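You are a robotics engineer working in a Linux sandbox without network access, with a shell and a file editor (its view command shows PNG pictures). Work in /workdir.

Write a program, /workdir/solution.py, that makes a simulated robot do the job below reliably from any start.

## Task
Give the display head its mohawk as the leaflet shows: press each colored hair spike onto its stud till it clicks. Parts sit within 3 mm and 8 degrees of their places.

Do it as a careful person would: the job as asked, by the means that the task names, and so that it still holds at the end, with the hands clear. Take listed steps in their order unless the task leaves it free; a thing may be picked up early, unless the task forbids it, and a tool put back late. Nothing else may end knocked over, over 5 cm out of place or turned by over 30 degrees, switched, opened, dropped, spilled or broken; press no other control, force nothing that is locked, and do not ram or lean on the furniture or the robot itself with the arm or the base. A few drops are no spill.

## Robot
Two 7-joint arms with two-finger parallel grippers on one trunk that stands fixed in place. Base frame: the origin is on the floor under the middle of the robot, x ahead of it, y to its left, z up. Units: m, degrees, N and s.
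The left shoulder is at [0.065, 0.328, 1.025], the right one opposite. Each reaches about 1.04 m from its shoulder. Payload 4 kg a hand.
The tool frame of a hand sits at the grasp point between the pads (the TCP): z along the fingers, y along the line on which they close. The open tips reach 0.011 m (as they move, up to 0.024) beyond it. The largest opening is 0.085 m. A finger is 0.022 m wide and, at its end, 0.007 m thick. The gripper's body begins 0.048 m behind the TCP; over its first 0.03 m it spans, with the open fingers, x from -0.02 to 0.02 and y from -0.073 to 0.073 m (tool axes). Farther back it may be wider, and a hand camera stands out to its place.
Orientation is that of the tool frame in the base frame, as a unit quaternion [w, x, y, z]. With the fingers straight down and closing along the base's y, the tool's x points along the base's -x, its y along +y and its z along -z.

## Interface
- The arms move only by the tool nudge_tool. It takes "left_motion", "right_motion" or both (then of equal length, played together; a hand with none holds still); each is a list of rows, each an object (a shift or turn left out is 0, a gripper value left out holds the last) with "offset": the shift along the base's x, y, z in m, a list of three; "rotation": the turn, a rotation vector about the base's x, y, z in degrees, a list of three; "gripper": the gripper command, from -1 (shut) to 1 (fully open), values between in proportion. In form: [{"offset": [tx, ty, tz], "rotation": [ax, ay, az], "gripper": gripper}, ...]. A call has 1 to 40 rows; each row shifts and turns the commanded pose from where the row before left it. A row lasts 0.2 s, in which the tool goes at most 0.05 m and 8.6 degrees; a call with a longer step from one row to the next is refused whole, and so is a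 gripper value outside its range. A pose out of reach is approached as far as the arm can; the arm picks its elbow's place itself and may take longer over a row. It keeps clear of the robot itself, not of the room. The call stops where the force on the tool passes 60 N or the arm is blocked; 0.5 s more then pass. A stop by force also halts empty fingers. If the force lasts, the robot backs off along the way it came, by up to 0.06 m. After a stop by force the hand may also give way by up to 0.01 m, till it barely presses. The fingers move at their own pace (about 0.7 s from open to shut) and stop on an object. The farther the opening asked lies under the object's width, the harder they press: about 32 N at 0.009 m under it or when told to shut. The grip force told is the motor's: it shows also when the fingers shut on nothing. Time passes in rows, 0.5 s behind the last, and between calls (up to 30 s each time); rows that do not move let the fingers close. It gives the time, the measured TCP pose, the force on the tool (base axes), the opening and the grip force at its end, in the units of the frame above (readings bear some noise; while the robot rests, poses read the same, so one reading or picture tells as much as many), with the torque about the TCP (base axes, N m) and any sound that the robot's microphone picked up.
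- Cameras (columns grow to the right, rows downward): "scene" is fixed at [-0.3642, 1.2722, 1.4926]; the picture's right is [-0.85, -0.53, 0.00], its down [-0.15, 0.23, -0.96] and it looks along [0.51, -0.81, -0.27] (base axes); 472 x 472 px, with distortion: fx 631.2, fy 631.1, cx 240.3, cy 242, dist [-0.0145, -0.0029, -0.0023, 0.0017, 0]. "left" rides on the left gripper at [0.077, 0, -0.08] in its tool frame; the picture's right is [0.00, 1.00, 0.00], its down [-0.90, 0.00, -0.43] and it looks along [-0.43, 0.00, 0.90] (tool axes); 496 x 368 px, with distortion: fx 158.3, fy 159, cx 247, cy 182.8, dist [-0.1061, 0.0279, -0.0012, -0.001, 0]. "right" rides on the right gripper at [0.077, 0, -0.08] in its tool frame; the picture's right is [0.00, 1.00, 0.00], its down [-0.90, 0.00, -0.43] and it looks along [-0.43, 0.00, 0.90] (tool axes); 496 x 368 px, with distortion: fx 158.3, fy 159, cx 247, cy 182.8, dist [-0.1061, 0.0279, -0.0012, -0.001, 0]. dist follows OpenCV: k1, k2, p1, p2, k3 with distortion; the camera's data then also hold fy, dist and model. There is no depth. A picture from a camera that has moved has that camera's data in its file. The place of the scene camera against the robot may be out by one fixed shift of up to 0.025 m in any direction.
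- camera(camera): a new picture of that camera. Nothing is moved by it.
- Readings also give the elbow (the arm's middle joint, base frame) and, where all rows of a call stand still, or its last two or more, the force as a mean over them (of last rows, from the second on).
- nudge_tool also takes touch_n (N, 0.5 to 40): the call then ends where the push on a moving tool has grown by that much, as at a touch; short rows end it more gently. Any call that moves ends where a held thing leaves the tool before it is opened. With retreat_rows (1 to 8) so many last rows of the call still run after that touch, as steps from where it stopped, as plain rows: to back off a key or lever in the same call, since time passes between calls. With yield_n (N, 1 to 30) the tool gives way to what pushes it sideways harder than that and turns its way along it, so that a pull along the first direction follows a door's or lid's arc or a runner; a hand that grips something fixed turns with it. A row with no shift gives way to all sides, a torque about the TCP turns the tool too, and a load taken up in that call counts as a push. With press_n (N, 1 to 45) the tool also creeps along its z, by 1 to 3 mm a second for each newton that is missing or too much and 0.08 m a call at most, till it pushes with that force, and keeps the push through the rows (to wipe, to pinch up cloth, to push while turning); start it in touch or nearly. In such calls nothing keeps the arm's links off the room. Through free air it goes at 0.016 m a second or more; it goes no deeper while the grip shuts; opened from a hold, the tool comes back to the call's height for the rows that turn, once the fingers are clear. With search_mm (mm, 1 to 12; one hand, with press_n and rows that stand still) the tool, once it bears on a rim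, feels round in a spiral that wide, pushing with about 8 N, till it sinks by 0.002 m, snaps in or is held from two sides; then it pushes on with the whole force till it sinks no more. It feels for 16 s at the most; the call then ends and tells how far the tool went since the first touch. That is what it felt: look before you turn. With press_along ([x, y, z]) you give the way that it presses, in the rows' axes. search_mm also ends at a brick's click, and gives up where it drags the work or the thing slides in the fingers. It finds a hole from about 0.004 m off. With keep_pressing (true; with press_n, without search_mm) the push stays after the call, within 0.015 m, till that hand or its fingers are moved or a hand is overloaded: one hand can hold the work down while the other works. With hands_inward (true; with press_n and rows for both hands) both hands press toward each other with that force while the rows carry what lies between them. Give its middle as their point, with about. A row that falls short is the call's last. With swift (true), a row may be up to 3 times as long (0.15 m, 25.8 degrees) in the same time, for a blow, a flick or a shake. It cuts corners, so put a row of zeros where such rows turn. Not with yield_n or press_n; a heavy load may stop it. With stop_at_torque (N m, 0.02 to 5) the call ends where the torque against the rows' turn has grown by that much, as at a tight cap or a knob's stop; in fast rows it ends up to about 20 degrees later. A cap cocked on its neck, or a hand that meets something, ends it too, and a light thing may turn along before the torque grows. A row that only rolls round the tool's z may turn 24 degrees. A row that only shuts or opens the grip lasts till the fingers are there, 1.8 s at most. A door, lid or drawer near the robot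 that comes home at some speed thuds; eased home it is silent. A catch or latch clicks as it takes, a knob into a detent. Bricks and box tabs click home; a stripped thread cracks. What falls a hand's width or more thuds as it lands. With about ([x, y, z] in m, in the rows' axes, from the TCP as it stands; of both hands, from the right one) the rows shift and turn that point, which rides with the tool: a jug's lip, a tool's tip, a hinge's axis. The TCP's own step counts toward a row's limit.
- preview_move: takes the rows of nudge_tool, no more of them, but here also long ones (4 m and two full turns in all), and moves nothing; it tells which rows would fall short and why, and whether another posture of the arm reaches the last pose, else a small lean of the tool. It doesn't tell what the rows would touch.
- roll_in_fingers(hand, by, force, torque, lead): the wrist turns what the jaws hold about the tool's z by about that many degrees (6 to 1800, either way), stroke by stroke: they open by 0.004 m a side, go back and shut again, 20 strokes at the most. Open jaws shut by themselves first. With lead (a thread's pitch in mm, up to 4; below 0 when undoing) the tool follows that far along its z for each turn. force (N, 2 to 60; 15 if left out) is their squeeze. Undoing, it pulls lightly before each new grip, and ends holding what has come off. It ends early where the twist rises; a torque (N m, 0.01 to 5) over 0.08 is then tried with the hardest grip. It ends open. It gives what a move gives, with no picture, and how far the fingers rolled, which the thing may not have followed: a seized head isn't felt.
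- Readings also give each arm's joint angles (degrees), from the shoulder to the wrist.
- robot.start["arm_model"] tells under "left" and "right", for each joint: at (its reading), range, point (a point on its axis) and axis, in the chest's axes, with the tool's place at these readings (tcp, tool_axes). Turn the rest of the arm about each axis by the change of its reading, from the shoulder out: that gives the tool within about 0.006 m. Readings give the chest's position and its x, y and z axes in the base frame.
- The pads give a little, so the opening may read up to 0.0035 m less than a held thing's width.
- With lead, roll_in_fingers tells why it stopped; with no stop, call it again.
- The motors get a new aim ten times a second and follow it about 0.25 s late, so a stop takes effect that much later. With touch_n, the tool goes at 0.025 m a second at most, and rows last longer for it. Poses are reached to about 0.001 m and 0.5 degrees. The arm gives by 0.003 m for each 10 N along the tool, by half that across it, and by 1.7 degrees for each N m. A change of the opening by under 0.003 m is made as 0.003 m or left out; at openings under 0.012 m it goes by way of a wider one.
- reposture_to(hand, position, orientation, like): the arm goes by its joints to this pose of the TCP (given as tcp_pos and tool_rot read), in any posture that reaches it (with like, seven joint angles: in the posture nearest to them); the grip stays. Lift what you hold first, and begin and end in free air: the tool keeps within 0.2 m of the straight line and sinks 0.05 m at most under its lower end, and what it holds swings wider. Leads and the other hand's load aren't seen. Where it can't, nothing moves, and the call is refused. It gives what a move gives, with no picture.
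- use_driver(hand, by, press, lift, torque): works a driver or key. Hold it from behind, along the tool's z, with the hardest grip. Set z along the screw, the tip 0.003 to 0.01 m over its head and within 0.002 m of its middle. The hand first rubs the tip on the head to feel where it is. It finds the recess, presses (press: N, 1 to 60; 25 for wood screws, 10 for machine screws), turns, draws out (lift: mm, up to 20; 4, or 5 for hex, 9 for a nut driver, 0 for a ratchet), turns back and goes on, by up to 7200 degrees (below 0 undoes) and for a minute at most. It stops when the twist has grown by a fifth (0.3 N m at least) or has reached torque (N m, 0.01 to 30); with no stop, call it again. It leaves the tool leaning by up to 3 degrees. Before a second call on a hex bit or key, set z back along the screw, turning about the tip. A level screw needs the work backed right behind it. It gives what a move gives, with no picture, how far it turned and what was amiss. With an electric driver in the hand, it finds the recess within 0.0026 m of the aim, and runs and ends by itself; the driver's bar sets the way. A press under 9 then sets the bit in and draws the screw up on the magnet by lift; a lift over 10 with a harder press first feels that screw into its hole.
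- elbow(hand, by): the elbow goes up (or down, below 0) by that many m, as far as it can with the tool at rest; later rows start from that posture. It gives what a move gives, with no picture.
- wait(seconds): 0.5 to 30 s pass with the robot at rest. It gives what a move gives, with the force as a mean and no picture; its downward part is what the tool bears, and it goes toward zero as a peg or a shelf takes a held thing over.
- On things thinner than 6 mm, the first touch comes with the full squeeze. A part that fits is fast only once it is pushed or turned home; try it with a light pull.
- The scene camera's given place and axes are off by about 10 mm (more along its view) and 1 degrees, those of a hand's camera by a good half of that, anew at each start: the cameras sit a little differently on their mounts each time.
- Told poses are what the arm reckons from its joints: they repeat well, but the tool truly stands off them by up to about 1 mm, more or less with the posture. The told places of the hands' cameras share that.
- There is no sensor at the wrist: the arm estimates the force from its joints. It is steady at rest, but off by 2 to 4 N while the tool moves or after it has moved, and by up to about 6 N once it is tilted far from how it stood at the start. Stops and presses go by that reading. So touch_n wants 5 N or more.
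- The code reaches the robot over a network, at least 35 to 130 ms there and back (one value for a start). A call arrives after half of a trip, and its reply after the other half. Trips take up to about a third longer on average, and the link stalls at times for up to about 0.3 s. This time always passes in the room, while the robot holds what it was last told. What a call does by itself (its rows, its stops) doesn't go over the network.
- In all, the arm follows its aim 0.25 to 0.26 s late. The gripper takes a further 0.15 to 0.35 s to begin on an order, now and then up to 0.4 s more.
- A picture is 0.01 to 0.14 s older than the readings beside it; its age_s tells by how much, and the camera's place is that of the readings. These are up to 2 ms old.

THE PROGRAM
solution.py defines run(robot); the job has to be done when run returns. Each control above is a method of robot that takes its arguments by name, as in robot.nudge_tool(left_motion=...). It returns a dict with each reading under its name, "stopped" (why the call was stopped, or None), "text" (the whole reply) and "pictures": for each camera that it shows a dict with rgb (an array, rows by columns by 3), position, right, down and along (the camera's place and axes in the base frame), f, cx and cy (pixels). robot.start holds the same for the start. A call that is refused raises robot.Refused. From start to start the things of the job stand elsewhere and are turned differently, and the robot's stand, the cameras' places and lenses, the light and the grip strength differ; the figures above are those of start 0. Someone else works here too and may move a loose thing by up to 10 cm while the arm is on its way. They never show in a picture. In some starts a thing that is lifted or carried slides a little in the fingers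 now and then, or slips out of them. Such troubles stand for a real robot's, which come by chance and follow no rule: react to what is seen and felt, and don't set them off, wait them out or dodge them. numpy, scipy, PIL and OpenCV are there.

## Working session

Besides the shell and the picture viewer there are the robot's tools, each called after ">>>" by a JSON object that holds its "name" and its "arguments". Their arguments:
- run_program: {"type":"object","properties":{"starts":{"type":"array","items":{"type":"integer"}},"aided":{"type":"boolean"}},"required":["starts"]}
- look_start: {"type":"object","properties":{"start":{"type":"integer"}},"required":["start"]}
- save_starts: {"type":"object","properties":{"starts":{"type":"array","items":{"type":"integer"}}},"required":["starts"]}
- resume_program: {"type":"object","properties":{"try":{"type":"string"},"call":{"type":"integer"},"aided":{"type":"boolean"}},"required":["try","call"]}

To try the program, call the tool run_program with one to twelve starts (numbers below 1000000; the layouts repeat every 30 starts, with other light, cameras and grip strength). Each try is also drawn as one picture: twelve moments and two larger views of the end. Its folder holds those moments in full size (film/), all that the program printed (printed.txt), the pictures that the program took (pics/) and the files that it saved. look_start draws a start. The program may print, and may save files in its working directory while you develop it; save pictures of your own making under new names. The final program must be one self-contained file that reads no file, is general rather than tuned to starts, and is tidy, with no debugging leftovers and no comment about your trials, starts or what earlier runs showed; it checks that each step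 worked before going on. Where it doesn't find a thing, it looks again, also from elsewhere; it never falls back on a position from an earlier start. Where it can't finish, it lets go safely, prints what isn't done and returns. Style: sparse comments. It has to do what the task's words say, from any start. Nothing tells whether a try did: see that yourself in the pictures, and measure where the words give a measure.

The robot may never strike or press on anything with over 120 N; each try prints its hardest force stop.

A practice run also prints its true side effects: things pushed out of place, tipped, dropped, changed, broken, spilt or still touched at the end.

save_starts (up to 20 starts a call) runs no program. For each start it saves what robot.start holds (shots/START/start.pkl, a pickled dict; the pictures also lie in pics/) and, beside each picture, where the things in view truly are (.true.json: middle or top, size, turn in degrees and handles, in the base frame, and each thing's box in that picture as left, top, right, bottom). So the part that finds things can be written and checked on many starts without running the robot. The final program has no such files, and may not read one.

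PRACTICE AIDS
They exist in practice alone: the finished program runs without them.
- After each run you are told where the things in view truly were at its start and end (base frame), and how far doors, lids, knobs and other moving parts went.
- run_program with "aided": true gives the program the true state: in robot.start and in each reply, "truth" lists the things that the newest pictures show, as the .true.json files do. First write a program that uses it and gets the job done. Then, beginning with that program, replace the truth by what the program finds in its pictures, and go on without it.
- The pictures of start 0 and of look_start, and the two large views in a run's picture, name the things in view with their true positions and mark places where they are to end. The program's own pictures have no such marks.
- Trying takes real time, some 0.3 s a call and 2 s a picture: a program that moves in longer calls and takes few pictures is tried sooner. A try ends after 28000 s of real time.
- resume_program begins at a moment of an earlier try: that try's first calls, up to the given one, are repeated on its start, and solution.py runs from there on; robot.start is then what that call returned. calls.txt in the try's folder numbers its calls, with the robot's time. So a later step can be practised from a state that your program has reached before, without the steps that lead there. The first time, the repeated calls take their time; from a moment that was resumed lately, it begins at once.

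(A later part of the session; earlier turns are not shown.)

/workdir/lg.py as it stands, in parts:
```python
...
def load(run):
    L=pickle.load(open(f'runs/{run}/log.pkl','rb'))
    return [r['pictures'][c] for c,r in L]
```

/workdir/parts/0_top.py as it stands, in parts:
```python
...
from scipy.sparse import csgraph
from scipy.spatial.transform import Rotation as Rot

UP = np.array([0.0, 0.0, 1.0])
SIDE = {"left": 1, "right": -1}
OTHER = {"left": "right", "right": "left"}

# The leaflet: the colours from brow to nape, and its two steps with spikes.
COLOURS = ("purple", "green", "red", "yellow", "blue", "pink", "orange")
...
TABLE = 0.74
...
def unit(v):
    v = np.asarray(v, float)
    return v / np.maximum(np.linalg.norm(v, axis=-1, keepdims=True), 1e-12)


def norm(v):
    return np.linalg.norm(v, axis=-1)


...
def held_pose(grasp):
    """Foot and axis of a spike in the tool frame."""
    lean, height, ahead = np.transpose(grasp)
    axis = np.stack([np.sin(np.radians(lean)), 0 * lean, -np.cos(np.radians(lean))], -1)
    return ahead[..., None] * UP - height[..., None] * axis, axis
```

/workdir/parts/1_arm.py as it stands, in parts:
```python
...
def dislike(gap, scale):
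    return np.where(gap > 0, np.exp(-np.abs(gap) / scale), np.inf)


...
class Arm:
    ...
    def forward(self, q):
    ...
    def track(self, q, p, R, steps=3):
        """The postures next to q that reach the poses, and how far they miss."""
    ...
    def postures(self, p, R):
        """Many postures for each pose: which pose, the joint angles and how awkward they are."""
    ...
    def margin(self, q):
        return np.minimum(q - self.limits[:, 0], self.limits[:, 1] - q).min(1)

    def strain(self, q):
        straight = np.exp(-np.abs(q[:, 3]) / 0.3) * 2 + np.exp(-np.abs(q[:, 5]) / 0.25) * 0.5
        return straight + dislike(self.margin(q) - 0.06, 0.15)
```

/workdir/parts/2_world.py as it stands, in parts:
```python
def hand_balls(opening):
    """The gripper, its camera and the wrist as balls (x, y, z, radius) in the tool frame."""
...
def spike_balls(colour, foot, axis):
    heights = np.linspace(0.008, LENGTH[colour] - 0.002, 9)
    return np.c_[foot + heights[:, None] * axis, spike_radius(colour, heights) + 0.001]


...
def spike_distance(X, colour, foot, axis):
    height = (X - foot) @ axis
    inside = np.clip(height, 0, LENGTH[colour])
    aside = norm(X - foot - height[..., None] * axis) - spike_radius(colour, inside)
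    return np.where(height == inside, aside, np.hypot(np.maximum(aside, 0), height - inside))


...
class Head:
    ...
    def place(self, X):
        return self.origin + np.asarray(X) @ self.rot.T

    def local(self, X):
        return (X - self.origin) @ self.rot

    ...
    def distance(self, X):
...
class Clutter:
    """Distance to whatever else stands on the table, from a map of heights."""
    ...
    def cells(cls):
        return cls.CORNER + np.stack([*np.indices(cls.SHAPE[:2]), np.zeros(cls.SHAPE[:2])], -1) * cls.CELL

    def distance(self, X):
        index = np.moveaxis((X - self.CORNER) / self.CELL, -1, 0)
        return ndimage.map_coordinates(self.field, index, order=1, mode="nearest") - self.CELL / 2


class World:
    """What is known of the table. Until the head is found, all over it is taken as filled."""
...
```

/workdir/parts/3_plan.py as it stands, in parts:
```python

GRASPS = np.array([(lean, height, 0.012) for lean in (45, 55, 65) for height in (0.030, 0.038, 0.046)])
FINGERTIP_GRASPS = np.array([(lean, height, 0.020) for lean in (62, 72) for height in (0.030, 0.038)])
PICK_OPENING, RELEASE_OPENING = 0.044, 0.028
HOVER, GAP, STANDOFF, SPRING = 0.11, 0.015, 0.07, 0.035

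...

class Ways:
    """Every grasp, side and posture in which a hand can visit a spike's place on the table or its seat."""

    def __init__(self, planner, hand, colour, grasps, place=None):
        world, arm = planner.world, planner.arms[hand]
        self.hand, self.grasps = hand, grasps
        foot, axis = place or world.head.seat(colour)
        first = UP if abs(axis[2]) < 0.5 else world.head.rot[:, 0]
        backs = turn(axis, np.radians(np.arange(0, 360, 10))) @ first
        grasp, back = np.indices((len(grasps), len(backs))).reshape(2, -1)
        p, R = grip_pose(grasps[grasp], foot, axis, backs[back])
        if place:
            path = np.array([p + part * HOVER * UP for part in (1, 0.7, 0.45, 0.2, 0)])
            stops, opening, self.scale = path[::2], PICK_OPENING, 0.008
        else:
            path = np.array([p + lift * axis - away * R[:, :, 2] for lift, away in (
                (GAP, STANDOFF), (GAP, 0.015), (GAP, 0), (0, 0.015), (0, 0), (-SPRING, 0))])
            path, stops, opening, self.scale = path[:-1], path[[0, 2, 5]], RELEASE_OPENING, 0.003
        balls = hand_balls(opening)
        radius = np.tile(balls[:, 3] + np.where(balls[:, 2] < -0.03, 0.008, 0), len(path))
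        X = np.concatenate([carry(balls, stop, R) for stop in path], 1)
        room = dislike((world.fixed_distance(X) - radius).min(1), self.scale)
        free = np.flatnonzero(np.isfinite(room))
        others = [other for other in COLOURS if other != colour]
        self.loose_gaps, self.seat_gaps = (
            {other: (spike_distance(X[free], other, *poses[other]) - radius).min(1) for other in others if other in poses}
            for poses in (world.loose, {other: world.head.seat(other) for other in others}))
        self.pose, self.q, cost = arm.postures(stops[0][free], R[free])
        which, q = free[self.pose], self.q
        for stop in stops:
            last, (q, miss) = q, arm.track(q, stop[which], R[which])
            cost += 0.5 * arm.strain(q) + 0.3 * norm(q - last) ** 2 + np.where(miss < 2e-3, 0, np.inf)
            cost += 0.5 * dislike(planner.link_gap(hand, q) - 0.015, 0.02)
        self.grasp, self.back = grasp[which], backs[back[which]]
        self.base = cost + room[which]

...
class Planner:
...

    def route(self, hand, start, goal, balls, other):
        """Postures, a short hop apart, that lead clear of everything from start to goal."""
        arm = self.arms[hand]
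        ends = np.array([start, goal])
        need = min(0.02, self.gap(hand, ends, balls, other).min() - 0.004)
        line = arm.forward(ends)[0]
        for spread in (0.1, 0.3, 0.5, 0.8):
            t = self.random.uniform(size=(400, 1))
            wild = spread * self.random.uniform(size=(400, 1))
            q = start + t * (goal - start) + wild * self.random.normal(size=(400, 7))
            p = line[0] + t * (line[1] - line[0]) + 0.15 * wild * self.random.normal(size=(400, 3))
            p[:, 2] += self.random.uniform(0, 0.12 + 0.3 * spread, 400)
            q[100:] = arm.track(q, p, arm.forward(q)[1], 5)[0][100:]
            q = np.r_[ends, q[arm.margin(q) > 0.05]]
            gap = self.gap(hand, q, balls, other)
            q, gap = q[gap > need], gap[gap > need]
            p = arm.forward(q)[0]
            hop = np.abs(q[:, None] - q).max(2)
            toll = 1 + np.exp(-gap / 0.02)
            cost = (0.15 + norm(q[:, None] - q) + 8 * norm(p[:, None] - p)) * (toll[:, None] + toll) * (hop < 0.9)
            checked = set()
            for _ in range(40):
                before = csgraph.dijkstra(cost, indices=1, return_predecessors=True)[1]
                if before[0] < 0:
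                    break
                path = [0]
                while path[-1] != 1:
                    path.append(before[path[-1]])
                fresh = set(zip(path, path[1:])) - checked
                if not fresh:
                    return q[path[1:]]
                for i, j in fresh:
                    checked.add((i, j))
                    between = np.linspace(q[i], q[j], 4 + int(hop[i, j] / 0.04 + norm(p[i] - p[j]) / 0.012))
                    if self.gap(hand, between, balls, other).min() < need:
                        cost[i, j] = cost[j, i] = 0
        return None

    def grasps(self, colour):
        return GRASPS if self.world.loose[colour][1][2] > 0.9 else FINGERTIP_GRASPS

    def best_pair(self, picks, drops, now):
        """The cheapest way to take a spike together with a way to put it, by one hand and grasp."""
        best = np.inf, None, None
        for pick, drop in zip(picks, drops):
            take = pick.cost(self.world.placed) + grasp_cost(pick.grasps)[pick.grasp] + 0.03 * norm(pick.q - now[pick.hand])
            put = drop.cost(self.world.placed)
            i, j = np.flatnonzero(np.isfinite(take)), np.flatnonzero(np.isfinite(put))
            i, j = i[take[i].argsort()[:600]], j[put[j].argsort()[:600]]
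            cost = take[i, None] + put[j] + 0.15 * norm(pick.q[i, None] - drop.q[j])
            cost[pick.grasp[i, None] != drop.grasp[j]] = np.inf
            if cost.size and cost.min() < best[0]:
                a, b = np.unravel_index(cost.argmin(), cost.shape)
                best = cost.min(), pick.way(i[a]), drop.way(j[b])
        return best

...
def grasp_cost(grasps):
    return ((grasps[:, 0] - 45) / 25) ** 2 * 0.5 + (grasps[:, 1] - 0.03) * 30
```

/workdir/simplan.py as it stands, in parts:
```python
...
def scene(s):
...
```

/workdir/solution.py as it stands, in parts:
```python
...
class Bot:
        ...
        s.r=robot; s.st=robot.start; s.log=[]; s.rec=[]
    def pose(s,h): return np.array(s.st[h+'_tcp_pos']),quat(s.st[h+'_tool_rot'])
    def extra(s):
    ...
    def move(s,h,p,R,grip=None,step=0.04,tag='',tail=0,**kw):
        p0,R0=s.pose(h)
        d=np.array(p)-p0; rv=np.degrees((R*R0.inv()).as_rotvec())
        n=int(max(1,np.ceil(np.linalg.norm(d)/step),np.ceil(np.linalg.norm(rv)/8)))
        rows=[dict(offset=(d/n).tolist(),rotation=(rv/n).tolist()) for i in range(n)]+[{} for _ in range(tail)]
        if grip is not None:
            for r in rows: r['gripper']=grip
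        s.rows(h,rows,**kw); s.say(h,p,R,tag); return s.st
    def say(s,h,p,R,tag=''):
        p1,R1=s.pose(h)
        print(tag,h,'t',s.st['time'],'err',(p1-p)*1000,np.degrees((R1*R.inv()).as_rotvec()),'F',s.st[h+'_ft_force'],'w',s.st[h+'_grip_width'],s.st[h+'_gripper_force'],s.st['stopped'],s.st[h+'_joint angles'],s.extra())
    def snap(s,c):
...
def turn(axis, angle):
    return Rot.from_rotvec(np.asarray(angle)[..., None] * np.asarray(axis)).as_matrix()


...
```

```bash
cd /workdir && python - <<'E'
s=open('parts/3_plan.py').read()
s=s.replace("for lean in (45, 55, 65) for height","for lean in (25, 35, 45, 55, 65) for height")
s=s.replace('''        free = np.flatnonzero(np.isfinite(room))
''','''        palm = balls[balls[:, 2] < -0.045]
        room += dislike(np.array([(spike_distance(palm[:, :3], colour, *held_pose(g)) - palm[:, 3]).min() - 0.004
                                  for g in grasps]), 0.003)[grasp]
        free = np.flatnonzero(np.isfinite(room))
''')
s=s.replace("return ((grasps[:, 0] - 45) / 25) ** 2 * 0.5","return ((grasps[:, 0] - 42) / 25) ** 2 * 0.5")
open('parts/3_plan.py','w').write(s)
E
export OMP_NUM_THREADS=1 OPENBLAS_NUM_THREADS=1; (python simplan.py 26 13 20 > tmp/p1.txt &  python simplan.py 28 24 19 > tmp/p2.txt; wait); cat tmp/p1.txt tmp/p2.txt | sed 's/{.*//'
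```

```text
start 26 [ 0.64 -0.14  0.74 -0.17] 
   order ('purple', 'green', 'red') [1.36, 1.55, 0.98]
   purple right [45. 30. 12.] 70 50 [-19.  48.   0.  81. -56.  57. 114.] [42. 40. -0. 57. 28. 74.  4.] 2 3 3.6 0.3
   order ('green', 'red') [1.55, 0.98]
   green left [45. 46. 12.] 10 30 [ 10.  44. -37.  98. -83. -44.  72.] [  14.   32.  -45.   82. -124.  -51.   73.] 4 2 2.4 0.5
   order ('red',) [0.98]
   red right [45. 30. 12.] 100 80 [-22.  38.   0. 104. -45.  67. 142.] [  6.  28.   0.  71. -27.  67.  73.] 3 2 1.4 0.2
   order ('orange', 'pink', 'blue', 'yellow') [1.62, 1.19, 1.5, 100.0]
   orange right [45. 30. 12.] 10 -70 [ 40.  56.  -0.  62.  52.  36. -77.] [  9.  23.   0.  81.   0.  61. -95.] 3 2 3.9 1.8
   order ('pink', 'blue', 'yellow') [1.19, 1.5, 100.0]
   pink right [45. 30. 12.] 70 -70 [-22.  37.   0. 106. 116. -51. -50.] [  23.   31.    0.   65.   17.   79. -109.] 4 4 2.8 0.4
   order ('blue', 'yellow') [1.5, 100.0]
   blue right [35. 46. 12.] -20 -50 [  52.   40.    0.   88.   43.   56. -108.] [ 29.  28.   0.  67.  23.  77. -96.] 3 2 1.8 0.2
   order ('yellow',) [100.0]
   yellow NO DIRECT WAY
start 13 [0.66 0.08 0.74 0.19] 
   order ('red', 'purple', 'green') [1.04, 2.17, 1.63]
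   red right [45. 30. 12.] 70 50 [ -6.  44.   0.  91. -56.  58. 124.] [ 33.  31.  -0.  69. -10.  47.  37.] 2 2 3.5 0.2
   order ('purple', 'green') [2.17, 1.63]
   purple left [45. 30. 12.] 10 60 [  51.   56.   -0.   62.   53.   58. -100.] [ 16.  21.  -0.  86.   4.  51. -98.] 4 2 2.0 1.2
   order ('green',) [1.63]
   green left [25. 38. 12.] -50 -90 [ 23.  35.  43. 103. -60.  50.  91.] [-16.  39.   0.  79. -58.  79. 116.] 2 2 1.1 0.8
   order ('orange', 'pink', 'blue', 'yellow') [1.9, 1.59, 1.54, 2.67]
   orange left [55. 30. 12.] -10 -50 [ -1.  37.  -0. 124.   0. -36.   0.] [43. 40. -0. 61. 29. 63.  1.] 3 3 3.8 1.9
   order ('pink', 'blue', 'yellow') [1.59, 1.54, 2.67]
   pink right [45. 46. 12.] 50 -30 [  2.  45.   0.  85. -63.  43. 105.] [   3.   30.  -47.   85. -128.  -46.   81.] 2 3 2.7 0.2
   order ('blue', 'yellow') [1.54, 2.67]
   blue left [45. 38. 12.] -50 -60 [ 19.  39.  40. 111. -96.  54. 123.] [ 50.  28.  47.  81. -41.  55.  58.] 2 False 1.7 1.8
   order ('yellow',) [2.67]
   yellow left [25. 46. 12.] -80 -90 [  0.  55.  -0.  50. -25.  68.  77.] [  9.  38.  -0.  47. -24.  86.  70.] 2 2 0.8 0.2
start 20 [ 0.65 -0.18  0.74 -0.19] 
   order ('red', 'purple', 'green') [1.37, 1.14, 2.38]
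   red right [35. 30. 12.] 50 60 [ 10.  32.  47. 121. -78.  57. 128.] [ 41.  28.  46.  75. -33.  66.  58.] 2 2 3.8 0.2
   order ('purple', 'green') [1.14, 2.38]
   purple right [45. 30. 12.] 80 60 [-28.  42.   0.  95. -52.  63. 130.] [34. 40. -0. 54. 20. 76. 21.] 2 3 2.3 1.3
   order ('green',) [2.38]
   green left [25. 46. 12.] -50 -80 [ 17.  47.  -0.  66. -22.  50.  56.] [  9.  54.   0.  47. -58.  82.  91.] 2 2 1.1 0.7
   order ('orange', 'pink', 'blue', 'yellow') [1.94, 1.12, 2.3, 3.99]
   orange right [55. 30. 12.] -20 -60 [  48.   54.    0.   78.   68.   60. -122.] [  13.   18.   -0.   92.   16.   50. -103.] 5 3 3.7 2.4
   order ('pink', 'blue', 'yellow') [1.12, 2.3, 3.99]
   pink right [35. 30. 12.] -40 -70 [  38.   32.    0.  108.   48.   51. -123.] [ 11.  28.   0.  67.   6.  75. -96.] 4 2 2.7 0.3
   order ('blue', 'yellow') [2.3, 3.99]
   blue left [45. 38. 12.] -50 -60 [ 15.  52.  -0.  70. -57.  37.  86.] [ 38.  44.  -0.  44. -12.  63.  39.] 2 False 1.7 1.6
   order ('yellow',) [3.99]
   yellow left [45. 46. 12.] -40 0 [ 18.  56.  -0.  59. -45.  33.  65.] [  38.   41.  -36.   65. -114.  -62.  106.] 2 3 0.8 0.2
start 28 [ 0.66 -0.15  0.74 -0.14] 
   order ('green', 'red', 'purple') [4.59, 1.36, 5.48]
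   green left [25. 46. 12.] -30 0 [24. 48. -0. 65. -8. 43. 18.] [ 21.  29.  -0.  78. -32.  44.  -3.] 2 1 3.1 0.2
   order ('red', 'purple') [1.36, 5.48]
   red right [45. 30. 12.] 70 80 [-27.  50.   0.  76. -52.  64. 117.] [  4.  31.   0.  66. -28.  70.  75.] 2 1 2.1 0.2
   order ('purple',) [5.48]
   purple right [35. 46. 12.] 40 0 [ 17.  37.  42. 105. -77.  48. 102.] [  57.   69.   26.   20. -148. -102.  148.] 2 4 0.8 0.2
   order ('yellow', 'blue', 'orange', 'pink') [1.32, 1.43, 1.26, 1.79]
   yellow right [45. 30. 12.] 0 80 [  51.   45.    0.   88. -114.  -42.   71.] [ -9.  31.   0.  77. -48.  71.  98.] 4 3 4.5 0.6
   order ('blue', 'orange', 'pink') [1.43, 1.26, 1.79]
   blue right [45. 30. 12.] 0 80 [  46.   46.   -0.   86.   67.   38. -105.] [-21.  38.   0.  82. 118. -79. -64.] 4 4 3.1 1.7
   order ('orange', 'pink') [1.26, 1.79]
   orange right [35. 30. 12.] 20 -60 [ 42.  50.  -0.  69.  31.  34. -53.] [ -2.  22.   0.  86. -18.  55. -65.] 3 False 2.0 2.3
   order ('pink',) [1.79]
   pink right [25. 38. 12.] 90 90 [-17.  40.   0.  82. -28.  65. 112.] [-23.  44.   0.  68. -54.  89. 117.] 2 2 1.0 0.7
start 24 [0.65 0.05 0.74 0.14] 
   order ('red', 'purple', 'green') [1.36, 1.56, 1.52]
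   red right [45. 30. 12.] 70 60 [ -0.  49.  -0.  79. -56.  57. 113.] [ 27.  32.  -0.  67. -18.  54.  51.] 2 2 3.0 0.2
   order ('purple', 'green') [1.56, 1.52]
   purple right [55. 30. 12.] 40 20 [  5.  47.   0.  95.  79. -35. -48.] [ 63.  47.  -0.  66.  59.  63. -39.] 3 4 1.9 1.3
   order ('green',) [1.52]
   green left [25. 38. 12.] -60 -90 [ -9.  32.   0.  99. -34.  42.  85.] [-13.  40.   0.  77. -58.  80. 115.] 1 2 1.2 0.4
   order ('orange', 'yellow', 'blue', 'pink') [1.88, 2.96, 1.31, 1.93]
   orange left [55. 30. 12.] -30 -40 [ -3.  36.  -0. 127.  33. -40. -11.] [ 51.  42.   0.  62.  40.  64. -15.] 3 4 4.3 1.5
   order ('yellow', 'blue', 'pink') [2.96, 1.31, 1.93]
   yellow left [55. 46. 12.] -50 20 [ -5.  36.   0. 118.  67. -40. -29.] [  54.   35.    0.   77.   59.   71. -105.] 4 4 3.2 0.4
   order ('blue', 'pink') [1.31, 1.93]
   blue right [35. 30. 12.] 50 70 [ 66.  39.  40. 103. -80.  34.  84.] [  4.  39.  -0.  69. -53.  71.  91.] 2 2 2.3 0.2
   order ('pink',) [1.93]
   pink right [25. 46. 12.] 80 80 [  8.  36.  -0.  89. -31.  55.  98.] [ -3.  50.  -0.  56. -56.  87. 100.] 2 2 1.2 0.3
start 19 [ 0.66 -0.15  0.74 -0.17] 
   order ('purple', 'green', 'red') [1.15, 1.34, 1.36]
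   purple right [45. 30. 12.] 80 50 [-22.  39.   0. 102. -56.  58. 132.] [39. 41. -0. 55. 28. 74.  7.] 2 3 3.5 0.2
   order ('green', 'red') [1.34, 1.36]
   green right [55. 30. 12.] 30 70 [ 51.  41.  -0. 110. -51. -33.  27.] [ 15.  27.  -0.  74. -14.  55.  55.] 3 2 2.4 0.2
   order ('red',) [1.36]
   red right [45. 30. 12.] 70 80 [-13.  55.  -0.  66. -54.  57. 103.] [  4.  31.   0.  66. -27.  70.  74.] 2 2 0.9 0.2
   order ('yellow', 'orange', 'blue', 'pink') [2.7, 3.19, 1.07, 1.81]
   yellow left [45. 46. 12.] -50 10 [ 12.  56.  -0.  61. -51.  42.  80.] [  56.   40.   -0.   58. -138.  -61.  109.] 2 3 4.0 0.2
   order ('orange', 'blue', 'pink') [3.19, 1.07, 1.81]
   orange left [55. 30. 12.] -50 -30 [ 15.  62.  -0.  58. -70.  38.  96.] [71. 59. 28. 35. 18. 66. -4.] 2 3 2.7 0.9
   order ('blue', 'pink') [1.07, 1.81]
   blue right [35. 30. 12.] -20 80 [  48.   38.    0.   94.   47.   50. -110.] [-17.  34.   0.  78. 127. -76. -76.] 3 4 2.0 0.2
   order ('pink',) [1.81]
   pink right [25. 38. 12.] 80 90 [  0.  28.   0. 106. -36.  43.  96.] [-23.  43.   0.  70. -55.  88. 117.] 2 2 0.9 0.2
```

```bash
cd /workdir && python - <<'E'
s=open('parts/3_plan.py').read()
a=s.index("            path = np.array([p + lift * axis - away")
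b=s.index("        balls = hand_balls(opening)")
s=s[:a]+'''            entry, over, out = p + standoff(world.head, axis), p + GAP * axis, p - RETREAT * R[:, :, 2]
            path = [entry, (entry + 2 * over) / 3, over, p, 0.8 * p + 0.2 * out, (p + out) / 2, out]
            stops, opening, self.scale = [entry, over, p - SPRING * axis, out], RELEASE_OPENING, 0.003
'''+s[b:]
s=s.replace("HOVER, GAP, STANDOFF, SPRING = 0.11, 0.015, 0.07, 0.035","HOVER, GAP, RETREAT, SPRING = 0.11, 0.015, 0.085, 0.035")
s=s.replace('''class Ways:''','''def standoff(head, axis):
    return 0.04 * axis - 0.06 * head.rot[:, 0]


class Ways:''')
s=s.replace("cost += 0.5 * arm.strain(q) + 0.3","cost += 0.4 * arm.strain(q) + 0.3")
open('parts/3_plan.py','w').write(s)
E
export OMP_NUM_THREADS=1 OPENBLAS_NUM_THREADS=1; (python simplan.py  13 20 > tmp/p1.txt &  python simplan.py 28 24 > tmp/p2.txt; wait); cat tmp/p1.txt tmp/p2.txt | sed 's/{.*//' | grep -v order
```

```text
start 13 [0.66 0.08 0.74 0.19] 
   red right [45. 30. 12.] 70 60 [ -6.  44.   0.  91. -56.  58. 124.] [ 34.  33.  -0.  71. -18.  48.  49.] 2 2 4.2 0.2
   purple left [45. 30. 12.] 10 60 [  51.   56.   -0.   62.   53.   58. -100.] [  17.   19.   -0.   99.    6.   41. -101.] 4 2 2.5 1.2
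   green left [25. 38. 12.] -50 -90 [ 23.  35.  43. 103. -60.  50.  91.] [-11.  33.   0.  94. -62.  71. 122.] 2 2 1.3 0.3
   orange left [55. 30. 12.] -10 -50 [ -1.  37.  -0. 124.   0. -36.   0.] [46. 42. -0. 65. 31. 59. -6.] 3 False 4.6 1.8
   pink right [45. 46. 12.] 50 -40 [  2.  45.   0.  85. 117. -43. -76.] [ 35.  25.  -0.  86.  21.  40. -86.] 3 3 3.5 0.2
   blue left [45. 38. 12.] -50 -60 [ 19.  39.  40. 111. -96.  54. 123.] [ 57.  28.  48.  87. -42.  48.  56.] 2 False 2.1 1.6
   yellow left [25. 46. 12.] -80 -90 [  0.  55.  -0.  50. -25.  68.  77.] [ 14.  32.  -0.  67. -24.  72.  70.] 2 False 1.0 1.3
start 20 [ 0.65 -0.18  0.74 -0.19] 
   red right [35. 30. 12.] 50 70 [ 10.  32.  47. 121. -78.  57. 128.] [ 15.  25.  -0.  80. -12.  58.  50.] 2 2 4.3 0.2
   purple right [45. 30. 12.] 70 60 [-28.  39.   0. 103. -60.  55. 131.] [37. 39. -0. 65. 22. 68. 14.] 2 3 2.6 0.2
   green left [25. 46. 12.] -50 -80 [ 17.  47.  -0.  66. -22.  50.  56.] [ 13.  46.   0.  66. -61.  72. 100.] 2 1 1.4 0.2
   orange right [55. 30. 12.] -20 -70 [  48.   54.    0.   78.   68.   60. -122.] [  11.   21.    0.   95.   14.   52. -107.] 5 3 4.6 2.2
   pink right [35. 30. 12.] -40 -70 [  38.   32.    0.  108.   48.   51. -123.] [ 12.  23.   0.  84.   6.  63. -98.] 4 1 3.4 0.2
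   blue left [45. 38. 12.] -50 -60 [ 15.  52.  -0.  70. -57.  37.  86.] [ 42.  41.  -0.  55. -11.  53.  36.] 2 False 2.1 1.5
   yellow left [45. 46. 12.] -40 0 [ 18.  56.  -0.  59. -45.  33.  65.] [  56.   36.   -0.   71. -137.  -47.  113.] 2 3 1.1 0.3
start 28 [ 0.66 -0.15  0.74 -0.14] 
   green left [25. 46. 12.] -30 0 [24. 48. -0. 65. -8. 43. 18.] [ 25.  28.  -0.  87. -35.  36.  -0.] 2 2 3.9 0.2
   red right [45. 30. 12.] 70 80 [-27.  50.   0.  76. -52.  64. 117.] [ 10.  27.   0.  80. -29.  59.  75.] 2 2 2.5 0.4
   purple right [35. 46. 12.] 40 0 [ 17.  37.  42. 105. -77.  48. 102.] [  62.   62.   28.   41. -149.  -92.  140.] 2 4 1.1 0.3
   yellow right [45. 30. 12.] 0 80 [  51.   45.    0.   88. -114.  -42.   71.] [ -4.  26.   0.  90. -51.  62. 101.] 4 3 5.2 0.2
   blue right [45. 30. 12.] 0 80 [  46.   46.   -0.   86.   67.   38. -105.] [-16.  32.   0.  96. 113. -72. -58.] 4 3 3.8 2.0
   orange right [35. 30. 12.] 20 -60 [ 42.  50.  -0.  69.  31.  34. -53.] [ -2.  19.   0.  99. -20.  44. -61.] 3 False 2.4 1.9
   pink right [25. 38. 12.] 90 90 [-17.  40.   0.  82. -28.  65. 112.] [-20.  37.   0.  86. -56.  81. 124.] 2 1 1.2 0.2
start 24 [0.65 0.05 0.74 0.14] 
   red right [45. 30. 12.] 70 60 [ -0.  49.  -0.  79. -56.  57. 113.] [ 32.  30.  -0.  77. -18.  45.  48.] 2 2 3.9 0.2
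   purple right [55. 30. 12.] 40 20 [  5.  47.   0.  95.  79. -35. -48.] [ 64.  48.  -0.  68.  61.  62. -43.] 3 3 2.5 0.8
   green left [25. 38. 12.] -60 -90 [ -9.  32.   0.  99. -34.  42.  85.] [ -8.  34.   0.  92. -62.  71. 122.] 1 1 1.4 0.2
   orange left [55. 30. 12.] -30 -50 [ -3.  36.  -0. 127.  33. -40. -11.] [49. 42. -0. 63. 31. 60. -5.] 3 3 5.0 0.7
   yellow left [55. 46. 12.] -50 20 [ -5.  36.   0. 118.  67. -40. -29.] [  54.   34.    0.   83.   60.   69. -109.] 4 4 3.8 0.8
   blue right [35. 30. 12.] 50 70 [ 66.  39.  40. 103. -80.  34.  84.] [  8.  34.  -0.  83. -57.  62.  96.] 2 2 2.6 0.2
   pink right [25. 46. 12.] 80 80 [  8.  36.  -0.  89. -31.  55.  98.] [  0.  42.  -0.  75. -59.  78. 108.] 2 1 1.3 0.2
```

```bash
cd /workdir && cat > tmp/dbg.py <<'E'
from simplan import *
st,w=scene(13);P=Planner(st,w)
for c in COLOURS:
    if c!='yellow': w.placed.add(c)
    del w.loose[c]
a=np.radians([0,55,0,50,-25,68,77]);b=np.radians([14,32,0,67,-24,72,70])
balls=np.r_[hand_balls(0.023),spike_balls('yellow',*held_pose(np.array([25,.046,.012])))]
Q=np.linspace(a,b,15)
print(P.gap('left',Q,balls,P.parked['right'])*1000); print(P.arms['left'].forward(Q)[0], w.head.pose)
E
PYTHONPATH=. python tmp/dbg.py
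```

```text
Traceback (most recent call last):
  File "/workdir/tmp/dbg.py", line 1, in <module>
    from simplan import *
  File "/workdir/simplan.py", line 2, in <module>
    exec(''.join(open(f).read() for f in sorted(glob.glob('parts/[0-3]_*.py'))))
    ~~~~^^^^^^^^^^^^^^^^^^^^^^^^^^^^^^^^^^^^^^^^^^^^^^^^^^^^^^^^^^^^^^^^^^^^^^^^
  File "<string>", line 6, in <module>
ModuleNotFoundError: No module named 'cv2'
```

```bash
cd /workdir && echo $PYTHONPATH; cp tmp/dbg.py dbg.py; python dbg.py
```

```text
[ 18.11  19.59  21.04   6.63  -5.34  -5.67 -12.99 -17.31 -17.77 -14.68 -13.8   -2.81  12.58  24.64  36.23]
[[0.75 0.21 0.9 ]
 [0.74 0.2  0.92]
 [0.74 0.18 0.93]
 [0.73 0.17 0.94]
 [0.72 0.16 0.95]
 [0.71 0.15 0.96]
 [0.7  0.14 0.97]
 [0.69 0.13 0.98]
 [0.67 0.12 0.99]
 [0.66 0.11 1.  ]
 [0.65 0.1  1.01]
 [0.64 0.09 1.02]
 [0.63 0.09 1.03]
 [0.61 0.08 1.04]
 [0.6  0.07 1.05]] [0.66 0.08 0.74 0.19]
```

```bash
cd /workdir && python - <<'E'
s=open('parts/3_plan.py').read()
a=s.index("    def route(")
b=s.index("    def grasps(")
c=s.index("    def best_pair(")
s=s[:a]+'''    def route(self, hand, start, goal, balls, other):
        """Postures, a short hop apart, that lead clear of everything from start to goal."""
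        arm, random = self.arms[hand], self.random
        nodes = np.array([start, goal])
        gaps, line = self.gap(hand, nodes, balls, other), arm.forward(nodes)[0]
        need = min(0.02, gaps.min() - 0.004)

        @functools.cache
        def free(i, j):
            between = np.linspace(nodes[i], nodes[j], 4 + int(hop[i, j] / 0.04 + way[i, j] / 0.012))
            return hop[i, j] < 0.9 and self.gap(hand, between, balls, other).min() > need

        for spread in (0.15, 0.3, 0.5, 0.7, 1.0):
            t, wild = random.uniform(size=(400, 1)), spread * random.uniform(size=(400, 1))
            q = start + t * (goal - start) + wild * random.normal(size=(400, 7))
            p = line[0] + t * (line[1] - line[0]) + 0.25 * wild * random.normal(size=(400, 3))
            p[:, 2] += random.uniform(0, 0.12 + 0.2 * spread, 400)
            q[80:] = arm.track(q, p, arm.forward(q)[1], 5)[0][80:]
            q = q[arm.margin(q) > 0.05]
            gap = self.gap(hand, q, balls, other)
            nodes, gaps = np.r_[nodes, q[gap > need]], np.r_[gaps, gap[gap > need]]
            p = arm.forward(nodes)[0]
            hop, way = distance.cdist(nodes, nodes, "chebyshev"), distance.cdist(p, p)
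            daring = np.maximum(way + 0.05 * hop - 1.5 * (gaps[:, None] + gaps), 0)
            cost = (0.1 + distance.cdist(nodes, nodes) + 8 * way + 30 * daring) * (hop < 0.9)
            for _ in range(60):
                before = csgraph.dijkstra(cost, indices=1, return_predecessors=True)[1]
                if before[0] < 0:
                    break
                path = [0]
                while path[-1] != 1:
                    path.append(before[path[-1]])
                blocked = [(i, j) for i, j in zip(path, path[1:]) if not free(i, j)]
                if not blocked:
                    short = [0]
                    while short[-1] != 1:
                        rest = path[path.index(short[-1]) + 1:]
                        short.append(next(j for j in rest[::-1] if j == rest[0] or (
                            way[short[-1], j] < 0.25 and free(short[-1], j))))
                    return nodes[short[1:]]
                for i, j in blocked:
                    cost[i, j] = cost[j, i] = 0
        return None

'''+s[c:]
open('parts/3_plan.py','w').write(s)
s=open('parts/0_top.py').read()
s=s.replace("from scipy.spatial.transform","from scipy.spatial import distance\nfrom scipy.spatial.transform")
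open('parts/0_top.py','w').write(s)
E
export OMP_NUM_THREADS=1 OPENBLAS_NUM_THREADS=1; (python simplan.py  13 20 > tmp/p1.txt &  python simplan.py 28 24 > tmp/p2.txt; wait); cat tmp/p1.txt tmp/p2.txt | sed 's/{.*//' | grep -v order
```

```text
start 13 [0.66 0.08 0.74 0.19] 
   red right [45. 30. 12.] 70 60 [ -6.  44.   0.  91. -56.  58. 124.] [ 34.  33.  -0.  71. -18.  48.  49.] 3 2 4.5 0.2
   purple left [45. 30. 12.] 10 60 [  51.   56.   -0.   62.   53.   58. -100.] [  17.   19.   -0.   99.    6.   41. -101.] 4 3 2.7 0.2
   green left [25. 38. 12.] -50 -90 [ 23.  35.  43. 103. -60.  50.  91.] [-11.  33.   0.  94. -62.  71. 122.] 2 2 1.5 0.2
   orange left [55. 30. 12.] -10 -50 [ -1.  37.  -0. 124.   0. -36.   0.] [46. 42. -0. 65. 31. 59. -6.] 3 4 5.1 0.2
   pink right [45. 46. 12.] 50 -40 [  2.  45.   0.  85. 117. -43. -76.] [ 35.  25.  -0.  86.  21.  40. -86.] 5 3 3.7 0.2
   blue left [45. 38. 12.] -50 -60 [ 19.  39.  40. 111. -96.  54. 123.] [ 57.  28.  48.  87. -42.  48.  56.] 3 4 2.3 0.3
   yellow left [25. 46. 12.] -80 -90 [  0.  55.  -0.  50. -25.  68.  77.] [ 14.  32.  -0.  67. -24.  72.  70.] 3 3 1.0 0.2
start 20 [ 0.65 -0.18  0.74 -0.19] 
   red right [35. 30. 12.] 50 70 [ 10.  32.  47. 121. -78.  57. 128.] [ 15.  25.  -0.  80. -12.  58.  50.] 3 2 4.6 0.2
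   purple right [45. 30. 12.] 70 60 [-28.  39.   0. 103. -60.  55. 131.] [37. 39. -0. 65. 22. 68. 14.] 3 3 2.8 0.2
   green left [25. 46. 12.] -50 -80 [ 17.  47.  -0.  66. -22.  50.  56.] [ 13.  46.   0.  66. -61.  72. 100.] 3 1 1.4 0.2
   orange right [55. 30. 12.] -20 -70 [  48.   54.    0.   78.   68.   60. -122.] [  11.   21.    0.   95.   14.   52. -107.] 5 3 4.8 0.2
   pink right [35. 30. 12.] -40 -70 [  38.   32.    0.  108.   48.   51. -123.] [ 12.  23.   0.  84.   6.  63. -98.] 5 1 3.7 0.2
   blue left [45. 38. 12.] -50 -60 [ 15.  52.  -0.  70. -57.  37.  86.] [ 42.  41.  -0.  55. -11.  53.  36.] 4 4 2.3 0.3
   yellow left [45. 46. 12.] -40 0 [ 18.  56.  -0.  59. -45.  33.  65.] [  56.   36.   -0.   71. -137.  -47.  113.] 4 3 1.1 0.2
start 28 [ 0.66 -0.15  0.74 -0.14] 
   green left [25. 46. 12.] -30 0 [24. 48. -0. 65. -8. 43. 18.] [ 25.  28.  -0.  87. -35.  36.  -0.] 3 2 3.7 0.2
   red right [45. 30. 12.] 70 80 [-27.  50.   0.  76. -52.  64. 117.] [ 10.  27.   0.  80. -29.  59.  75.] 2 3 2.6 0.2
   purple right [35. 46. 12.] 40 0 [ 17.  37.  42. 105. -77.  48. 102.] [  62.   62.   28.   41. -149.  -92.  140.] 2 5 1.0 0.2
   yellow right [45. 30. 12.] 0 80 [  51.   45.    0.   88. -114.  -42.   71.] [ -4.  26.   0.  90. -51.  62. 101.] 4 3 5.2 0.2
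   blue right [45. 30. 12.] 0 80 [  46.   46.   -0.   86.   67.   38. -105.] [-16.  32.   0.  96. 113. -72. -58.] 5 4 3.7 0.2
   orange right [35. 30. 12.] 20 -60 [ 42.  50.  -0.  69.  31.  34. -53.] [ -2.  19.   0.  99. -20.  44. -61.] 4 3 2.4 0.2
   pink right [25. 38. 12.] 90 90 [-17.  40.   0.  82. -28.  65. 112.] [-20.  37.   0.  86. -56.  81. 124.] 2 1 1.3 0.2
start 24 [0.65 0.05 0.74 0.14] 
   red right [45. 30. 12.] 70 60 [ -0.  49.  -0.  79. -56.  57. 113.] [ 32.  30.  -0.  77. -18.  45.  48.] 3 3 4.4 0.2
   purple right [55. 30. 12.] 40 20 [  5.  47.   0.  95.  79. -35. -48.] [ 64.  48.  -0.  68.  61.  62. -43.] 3 3 2.8 0.2
   green left [25. 38. 12.] -60 -90 [ -9.  32.   0.  99. -34.  42.  85.] [ -8.  34.   0.  92. -62.  71. 122.] 2 1 1.6 0.2
   orange left [55. 30. 12.] -30 -50 [ -3.  36.  -0. 127.  33. -40. -11.] [49. 42. -0. 63. 31. 60. -5.] 4 4 5.5 0.2
   yellow left [55. 46. 12.] -50 20 [ -5.  36.   0. 118.  67. -40. -29.] [  54.   34.    0.   83.   60.   69. -109.] 4 5 4.1 0.2
   blue right [35. 30. 12.] 50 70 [ 66.  39.  40. 103. -80.  34.  84.] [  8.  34.  -0.  83. -57.  62.  96.] 4 2 2.9 0.2
   pink right [25. 46. 12.] 80 80 [  8.  36.  -0.  89. -31.  55.  98.] [  0.  42.  -0.  75. -59.  78. 108.] 3 1 1.4 0.2
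```

```bash
cd /workdir && python - <<'E'
import pickle,numpy as np
st=pickle.load(open('shots/3/start.pkl','rb'))
for c in ('left','right'): print({k:v for k,v in st['pictures'][c].items() if k!='rgb'})
L=pickle.load(open('runs/008_start12/log.pkl','rb'))
print(L[0][1].keys(), L[0][1]['text'][:600]); 
for t in L[0][1]['truth']: print(t)
E
grep -n "Refused" -r /workdir/runs/007_start12/printed.txt | cut -c1-300; grep -h -i "snap" runs/009_start12/printed.txt | cut -c1-400
```

```text
{'position': array([0.3432, 0.3445, 1.2549]), 'right': array([-1.e-04,  1.e+00,  8.e-04]), 'down': array([ 9.017e-01, -3.000e-04,  4.324e-01]), 'along': array([ 4.324e-01,  8.000e-04, -9.017e-01]), 'f': 158.3, 'cx': 247.0, 'cy': 182.8, 'fy': 159.0, 'dist': array([-0.1061,  0.0279, -0.0012, -0.001 ,  0.    ]), 'model': 'radial', 'age_s': 0.084}
{'position': array([ 0.3628, -0.1347,  1.1857]), 'right': array([-1.9e-03,  1.0e+00,  6.0e-04]), 'down': array([0.9026, 0.0014, 0.4303]), 'along': array([ 0.4303,  0.0013, -0.9026]), 'f': 158.3, 'cx': 247.0, 'cy': 182.8, 'fy': 159.0, 'dist': array([-0.1061,  0.0279, -0.0012, -0.001 ,  0.    ]), 'model': 'radial', 'age_s': 0.078}
dict_keys(['stopped', 'text', 'taken', 'truth', 'pictures']) taken
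{'name': 'display head', 'centre': [0.653, -0.022, 0.849], 'size': [0.2, 0.15, 0.218], 'yaw': -89.0, 'tilt': 0, 'foot_top_z': [0.74, 0.958]}
{'name': 'purple hair spike', 'centre': [0.668, -0.193, 0.775], 'size': [0.024, 0.024, 0.07], 'yaw': -79.0, 'tilt': 0, 'foot_top_z': [0.74, 0.81]}
{'name': 'green hair spike', 'centre': [0.655, 0.236, 0.781], 'size': [0.024, 0.024, 0.082], 'yaw': -99.0, 'tilt': 0, 'foot_top_z': [0.74, 0.822]}
{'name': 'red hair spike', 'centre': [0.653, 0.032, 1.052], 'size': [0.024, 0.024, 0.092], 'yaw': -116.0, 'tilt': 16, 'foot_top_z': [1.004, 1.101]}
{'name': 'yellow hair spike', 'centre': [0.66, 0.14, 0.788], 'size': [0.024, 0.024, 0.096], 'yaw': -90.0, 'tilt': 0, 'foot_top_z': [0.74, 0.836]}
{'name': 'blue hair spike', 'centre': [0.531, 0.032, 0.786], 'size': [0.024, 0.024, 0.092], 'yaw': -75.0, 'tilt': 0, 'foot_top_z': [0.74, 0.832]}
{'name': 'pink hair spike', 'centre': [0.594, -0.168, 0.781], 'size': [0.024, 0.024, 0.082], 'yaw': -72.0, 'tilt': 0, 'foot_top_z': [0.74, 0.822]}
{'name': 'orange hair spike', 'centre': [0.747, 0.208, 0.775], 'size': [0.024, 0.024, 0.07], 'yaw': -100.0, 'tilt': 0, 'foot_top_z': [0.74, 0.81]}
{'name': 'mohawk leaflet', 'centre': [0.865, -0.061, 0.873], 'size': [0.42, 0.193, 0.265], 'yaw': -83.0, 'tilt': 0, 'foot_top_z': [0.74, 1.005]}
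{'name': 'filter cap', 'centre': [0.648, 0.453, 0.901], 'size': [0.058, 0.058, 0.058], 'yaw': -89.0, 'tilt': 0, 'foot_top_z': [0.872, 0.93]}
{'name': 'cracked fan', 'centre': [0.679, 0.294, 0.75], 'size': [0.041, 0.041, 0.02], 'yaw': -89.0, 'tilt': 0, 'foot_top_z': [0.74, 0.76]}
{'name': 'cordless hairdryer', 'centre': [0.709, 0.454, 0.825], 'size': [0.066, 0.189, 0.147], 'yaw': -89.0, 'tilt': 0, 'foot_top_z': [0.751, 0.899]}
40:Refused: it found no way there; nothing moved
press25 right t 51.4 err [-0.87  0.08 -1.17] [ 0.36 -1.34  0.65] F [-4.7, 3.1, 24.9] w 0.0228 28.6 None [87.1, 61.7, 81.8, 87.5, -40.4, 33.5, -6.4] ['heard: snap']
```

```bash
cd /workdir && cat > parts/4_bot.py <<'E'


class Setback(Exception):
    """Something is not as planned: look again and plan anew."""


class Bot:
    def __init__(self, robot, planner):
        self.robot, self.planner, self.state = robot, planner, robot.start
        self.load = {}

    def q(self, hand):
        return np.radians(self.state[hand + "_joint angles"])

    def pose(self, hand):
        rot = Rot.from_quat(np.roll(self.state[hand + "_tool_rot"], -1))
        return np.array(self.state[hand + "_tcp_pos"]), rot.as_matrix()

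    def width(self, hand):
        return self.state[hand + "_grip_width"]

    def force(self, hand):
        return np.array(self.state.get(hand + "_mean force", self.state[hand + "_ft_force"]))

    def holding(self, hand):
        return 0.014 < self.width(hand) < 0.026

    def balls(self, hand):
        balls = hand_balls(min(self.width(hand), 0.085))
        if hand in self.load:
            colour, grasp = self.load[hand]
            balls = np.r_[balls, spike_balls(colour, *held_pose(grasp))]
        return balls

    def rows(self, hand, rows, **options):
        self.state = self.robot.nudge_tool(**{hand + "_motion": rows}, **options)
        return self.state["stopped"]

    def grip(self, hand, opening):
        self.rows(hand, [{"gripper": opening / 0.0425 - 1}])

    def shift(self, hand, offset, step=0.02, rotation=np.zeros(3), rest=0, **options):
        n = int(np.clip(np.ceil(max(norm(offset) / step, norm(rotation) / 6)), 1, 40 - rest))
        row = {"offset": (offset / n).tolist(), "rotation": (rotation / n).tolist()}
        return self.rows(hand, [row] * n + [{}] * rest, **options)

    def glide(self, hand, p, R, step=0.02, **options):
        p0, R0 = self.pose(hand)
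        return self.shift(hand, p - p0, step, Rot.from_matrix(R @ R0.T).as_rotvec(degrees=True), **options)

    def settle(self, hand, p, R):
        for _ in range(3):
            if norm(self.pose(hand)[0] - p) < 0.0006:
                break
            self.glide(hand, p, R, rest=1)

    def travel(self, hand, goal):
        for _ in range(4):
            route = self.planner.route(hand, self.q(hand), goal, self.balls(hand), self.q(OTHER[hand]))
            if route is None:
                break
            try:
                for q, p, R in zip(route, *self.planner.arms[hand].forward(route)[:2]):
                    self.state = self.robot.reposture_to(
                        hand=hand, position=p.tolist(), like=np.degrees(q).tolist(),
                        orientation=np.roll(Rot.from_matrix(R).as_quat(), 1).tolist())
                    if np.abs(self.q(hand) - q).max() > 0.1: print('   POSTURE OFF', np.degrees(self.q(hand) - q).round(), np.degrees(q).round())  # DEV
                    if hand in self.load and not self.holding(hand):
                        raise Setback("the spike slipped out")
                    if self.state["stopped"]:
                        raise Setback(self.state["stopped"])
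                return
            except self.robot.Refused as refusal:
                print('   REFUSED', refusal, np.degrees(self.q(hand)).round(), np.degrees(q).round())  # DEV
                continue
        raise Setback(f"no free way for the {hand} arm")

    def park(self, hand):
        if np.abs(self.q(hand) - self.planner.parked[hand]).max() > 0.1:
            self.travel(hand, self.planner.parked[hand])
E
python - <<'E'
s=open('/workdir/parts/3_plan.py').read()
s=s.replace('''    def best_pair(''','''    def viewpoint(self, hand, target, azimuth, elevation, distance, roll, now):
        """A free posture in which the hand's camera sees the target, above the fingers, from about there."""
        jitter = self.random.normal(size=(60, 4)) * np.linspace(0, 1, 60)[:, None]
        a, e, r = np.radians([azimuth * SIDE[hand], elevation, roll * SIDE[hand]] + jitter[:, :3] * [25, 15, 35]).T
        along = np.c_[np.cos(a) * np.cos(e), -np.sin(a) * np.cos(e), -np.sin(e)]
        eye = target - along * (distance * np.exp(0.2 * jitter[:, 3:]))
        right = unit(np.cross(along, UP))
        R = np.stack([-np.cross(along, right), right, along], 2) @ turn(UP, r) @ turn([0, 1, 0], np.radians(10))
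        which, q, cost = self.arms[hand].postures(eye - R @ CAMERA, R)
        cost += 0.6 * norm(jitter[which]) ** 2 + 0.1 * norm(q - now)
        q, cost = q[cost.argsort()[:200]], np.sort(cost)[:200]
        cost += dislike(self.gap(hand, q, hand_balls(0.085), self.parked[OTHER[hand]]) - 0.025, 0.02)
        return q[cost.argmin()] if np.isfinite(cost).any() else None

    def best_pair(''')
open('/workdir/parts/3_plan.py','w').write(s)
s=open('/workdir/parts/0_top.py').read()
s=s.replace('OTHER = {"left": "right", "right": "left"}\n','OTHER = {"left": "right", "right": "left"}\nCAMERA = np.array([0.077, 0.0, -0.08])\n')
open('/workdir/parts/0_top.py','w').write(s)
E
mkdir -p dev && cat > dev/9_log.py <<'E'


import pickle, time
np.set_printoptions(precision=1, suppress=True, linewidth=220)
class Logged:
    def __init__(self, robot):
        self.r, self.start, self.Refused = robot, robot.start, robot.Refused
        self.log, self.state, self.tag, self.truth = [], robot.start, 'start', {}
        self.note(robot.start)
        for c in ('left', 'right', 'scene'):
            if c in robot.start.get('pictures', {}): self.keep(c, robot.start)
    def note(self, r):
        for t in r.get('truth') or []: self.truth[t['name']] = t
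    def keep(self, c, r):
        self.log.append(dict(tag=self.tag, hand=c, picture=r['pictures'][c], truth=r.get('truth'),
                             state={k: v for k, v in self.state.items() if k not in ('pictures', 'truth')}))
    def __getattr__(self, name):
        def call(**kw):
            r = getattr(self.r, name)(**kw)
            if name == 'camera': self.note(r); self.keep(kw['camera'], r)
            else:
                self.state = r
                odd = [l for l in r['text'].split('\n') if l.startswith(('heard', 'stopped', 'the '))]
                if odd: print('      ', r['time'], name, odd)
            return r
        return call
    def save(self):
        pickle.dump(self.log, open('log.pkl', 'wb'))
def truth_clutter(T):
    X = Clutter.cells(); H = np.zeros(X.shape[:2])
    for n, t in T.items():
        if 'spike' in n or n == 'display head': continue
        a = np.radians(t['yaw']); L = (X - t['centre']) @ turn(UP, a); sx, sy, sz = t['size']
        grow = 0.06 if 'dryer' in n or 'filter' in n else 0.005
        inside = (abs(L[..., 0]) < sx / 2 + grow) & (abs(L[..., 1]) < sy / 2 + grow)
        top = t['foot_top_z'][1] - TABLE
        if 'leaflet' in n: top = top * np.clip((L[..., 1] + sy / 2 + 0.005) / (0.8 * sy), 0, 1)
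        H = np.maximum(H, inside * top)
    return Clutter(H)
def truth_spike(t, colour):
    return np.r_[t['centre'][:2], t['foot_top_z'][0]], UP
def truth_head(t):
    return Head([*t['centre'][:2], 0.74, np.radians(t['yaw'] + 90)])
E
cat > dev/survey_test.py <<'E'

VIEWS = ((0, 50, 0.33, 0), (50, 45, 0.32, 0), (25, 65, 0.36, 90), (10, 42, 0.30, 180), (-35, 50, 0.33, -60), (70, 60, 0.34, -70))
def run(robot):
    robot = Logged(robot)
    try:
        world = World(); planner = Planner(robot.start, world); bot = Bot(robot, planner)
        for hand in SIDE: bot.park(hand)
        for hand in SIDE:
            for view in ((15, 55, 0.52, 0), (-10, 60, 0.55, -50)):
                q = planner.viewpoint(hand, np.array([0.66, 0.05 * SIDE[hand], 0.78]), *view, bot.q(hand))
                bot.travel(hand, q); robot.tag = 'first'; robot.camera(camera=hand)
                print(hand, view, np.degrees(q), bot.pose(hand)[0] * 1000, robot.state['time'])
            T = robot.truth
            world.head = truth_head(T['display head']); world.clutter = truth_clutter(T)
            world.loose = {c: truth_spike(T[c + ' hair spike'], c) for c in COLOURS if c + ' hair spike' in T}
            for view in VIEWS:
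                q = planner.viewpoint(hand, world.head.place([-0.03, 0, 0.06]), *view, bot.q(hand))
                if q is None: print('no view', view); continue
                bot.travel(hand, q); robot.tag = 'survey'; robot.camera(camera=hand)
                print(hand, view, np.degrees(q), bot.pose(hand)[0] * 1000, robot.state['time'])
            bot.park(hand)
        for n, t in robot.truth.items():
            if 'spike' not in n: print('TRUTH', n, world.head.local(np.array(t['centre'])) * 1000, t['size'], t['yaw'] + 90 - np.degrees(world.head.pose[3]))
    finally:
        robot.save()
E
cat parts/[0-4]_*.py dev/9_log.py dev/survey_test.py > solution.py && python -c "import solution"
```

```text
(no output)
```

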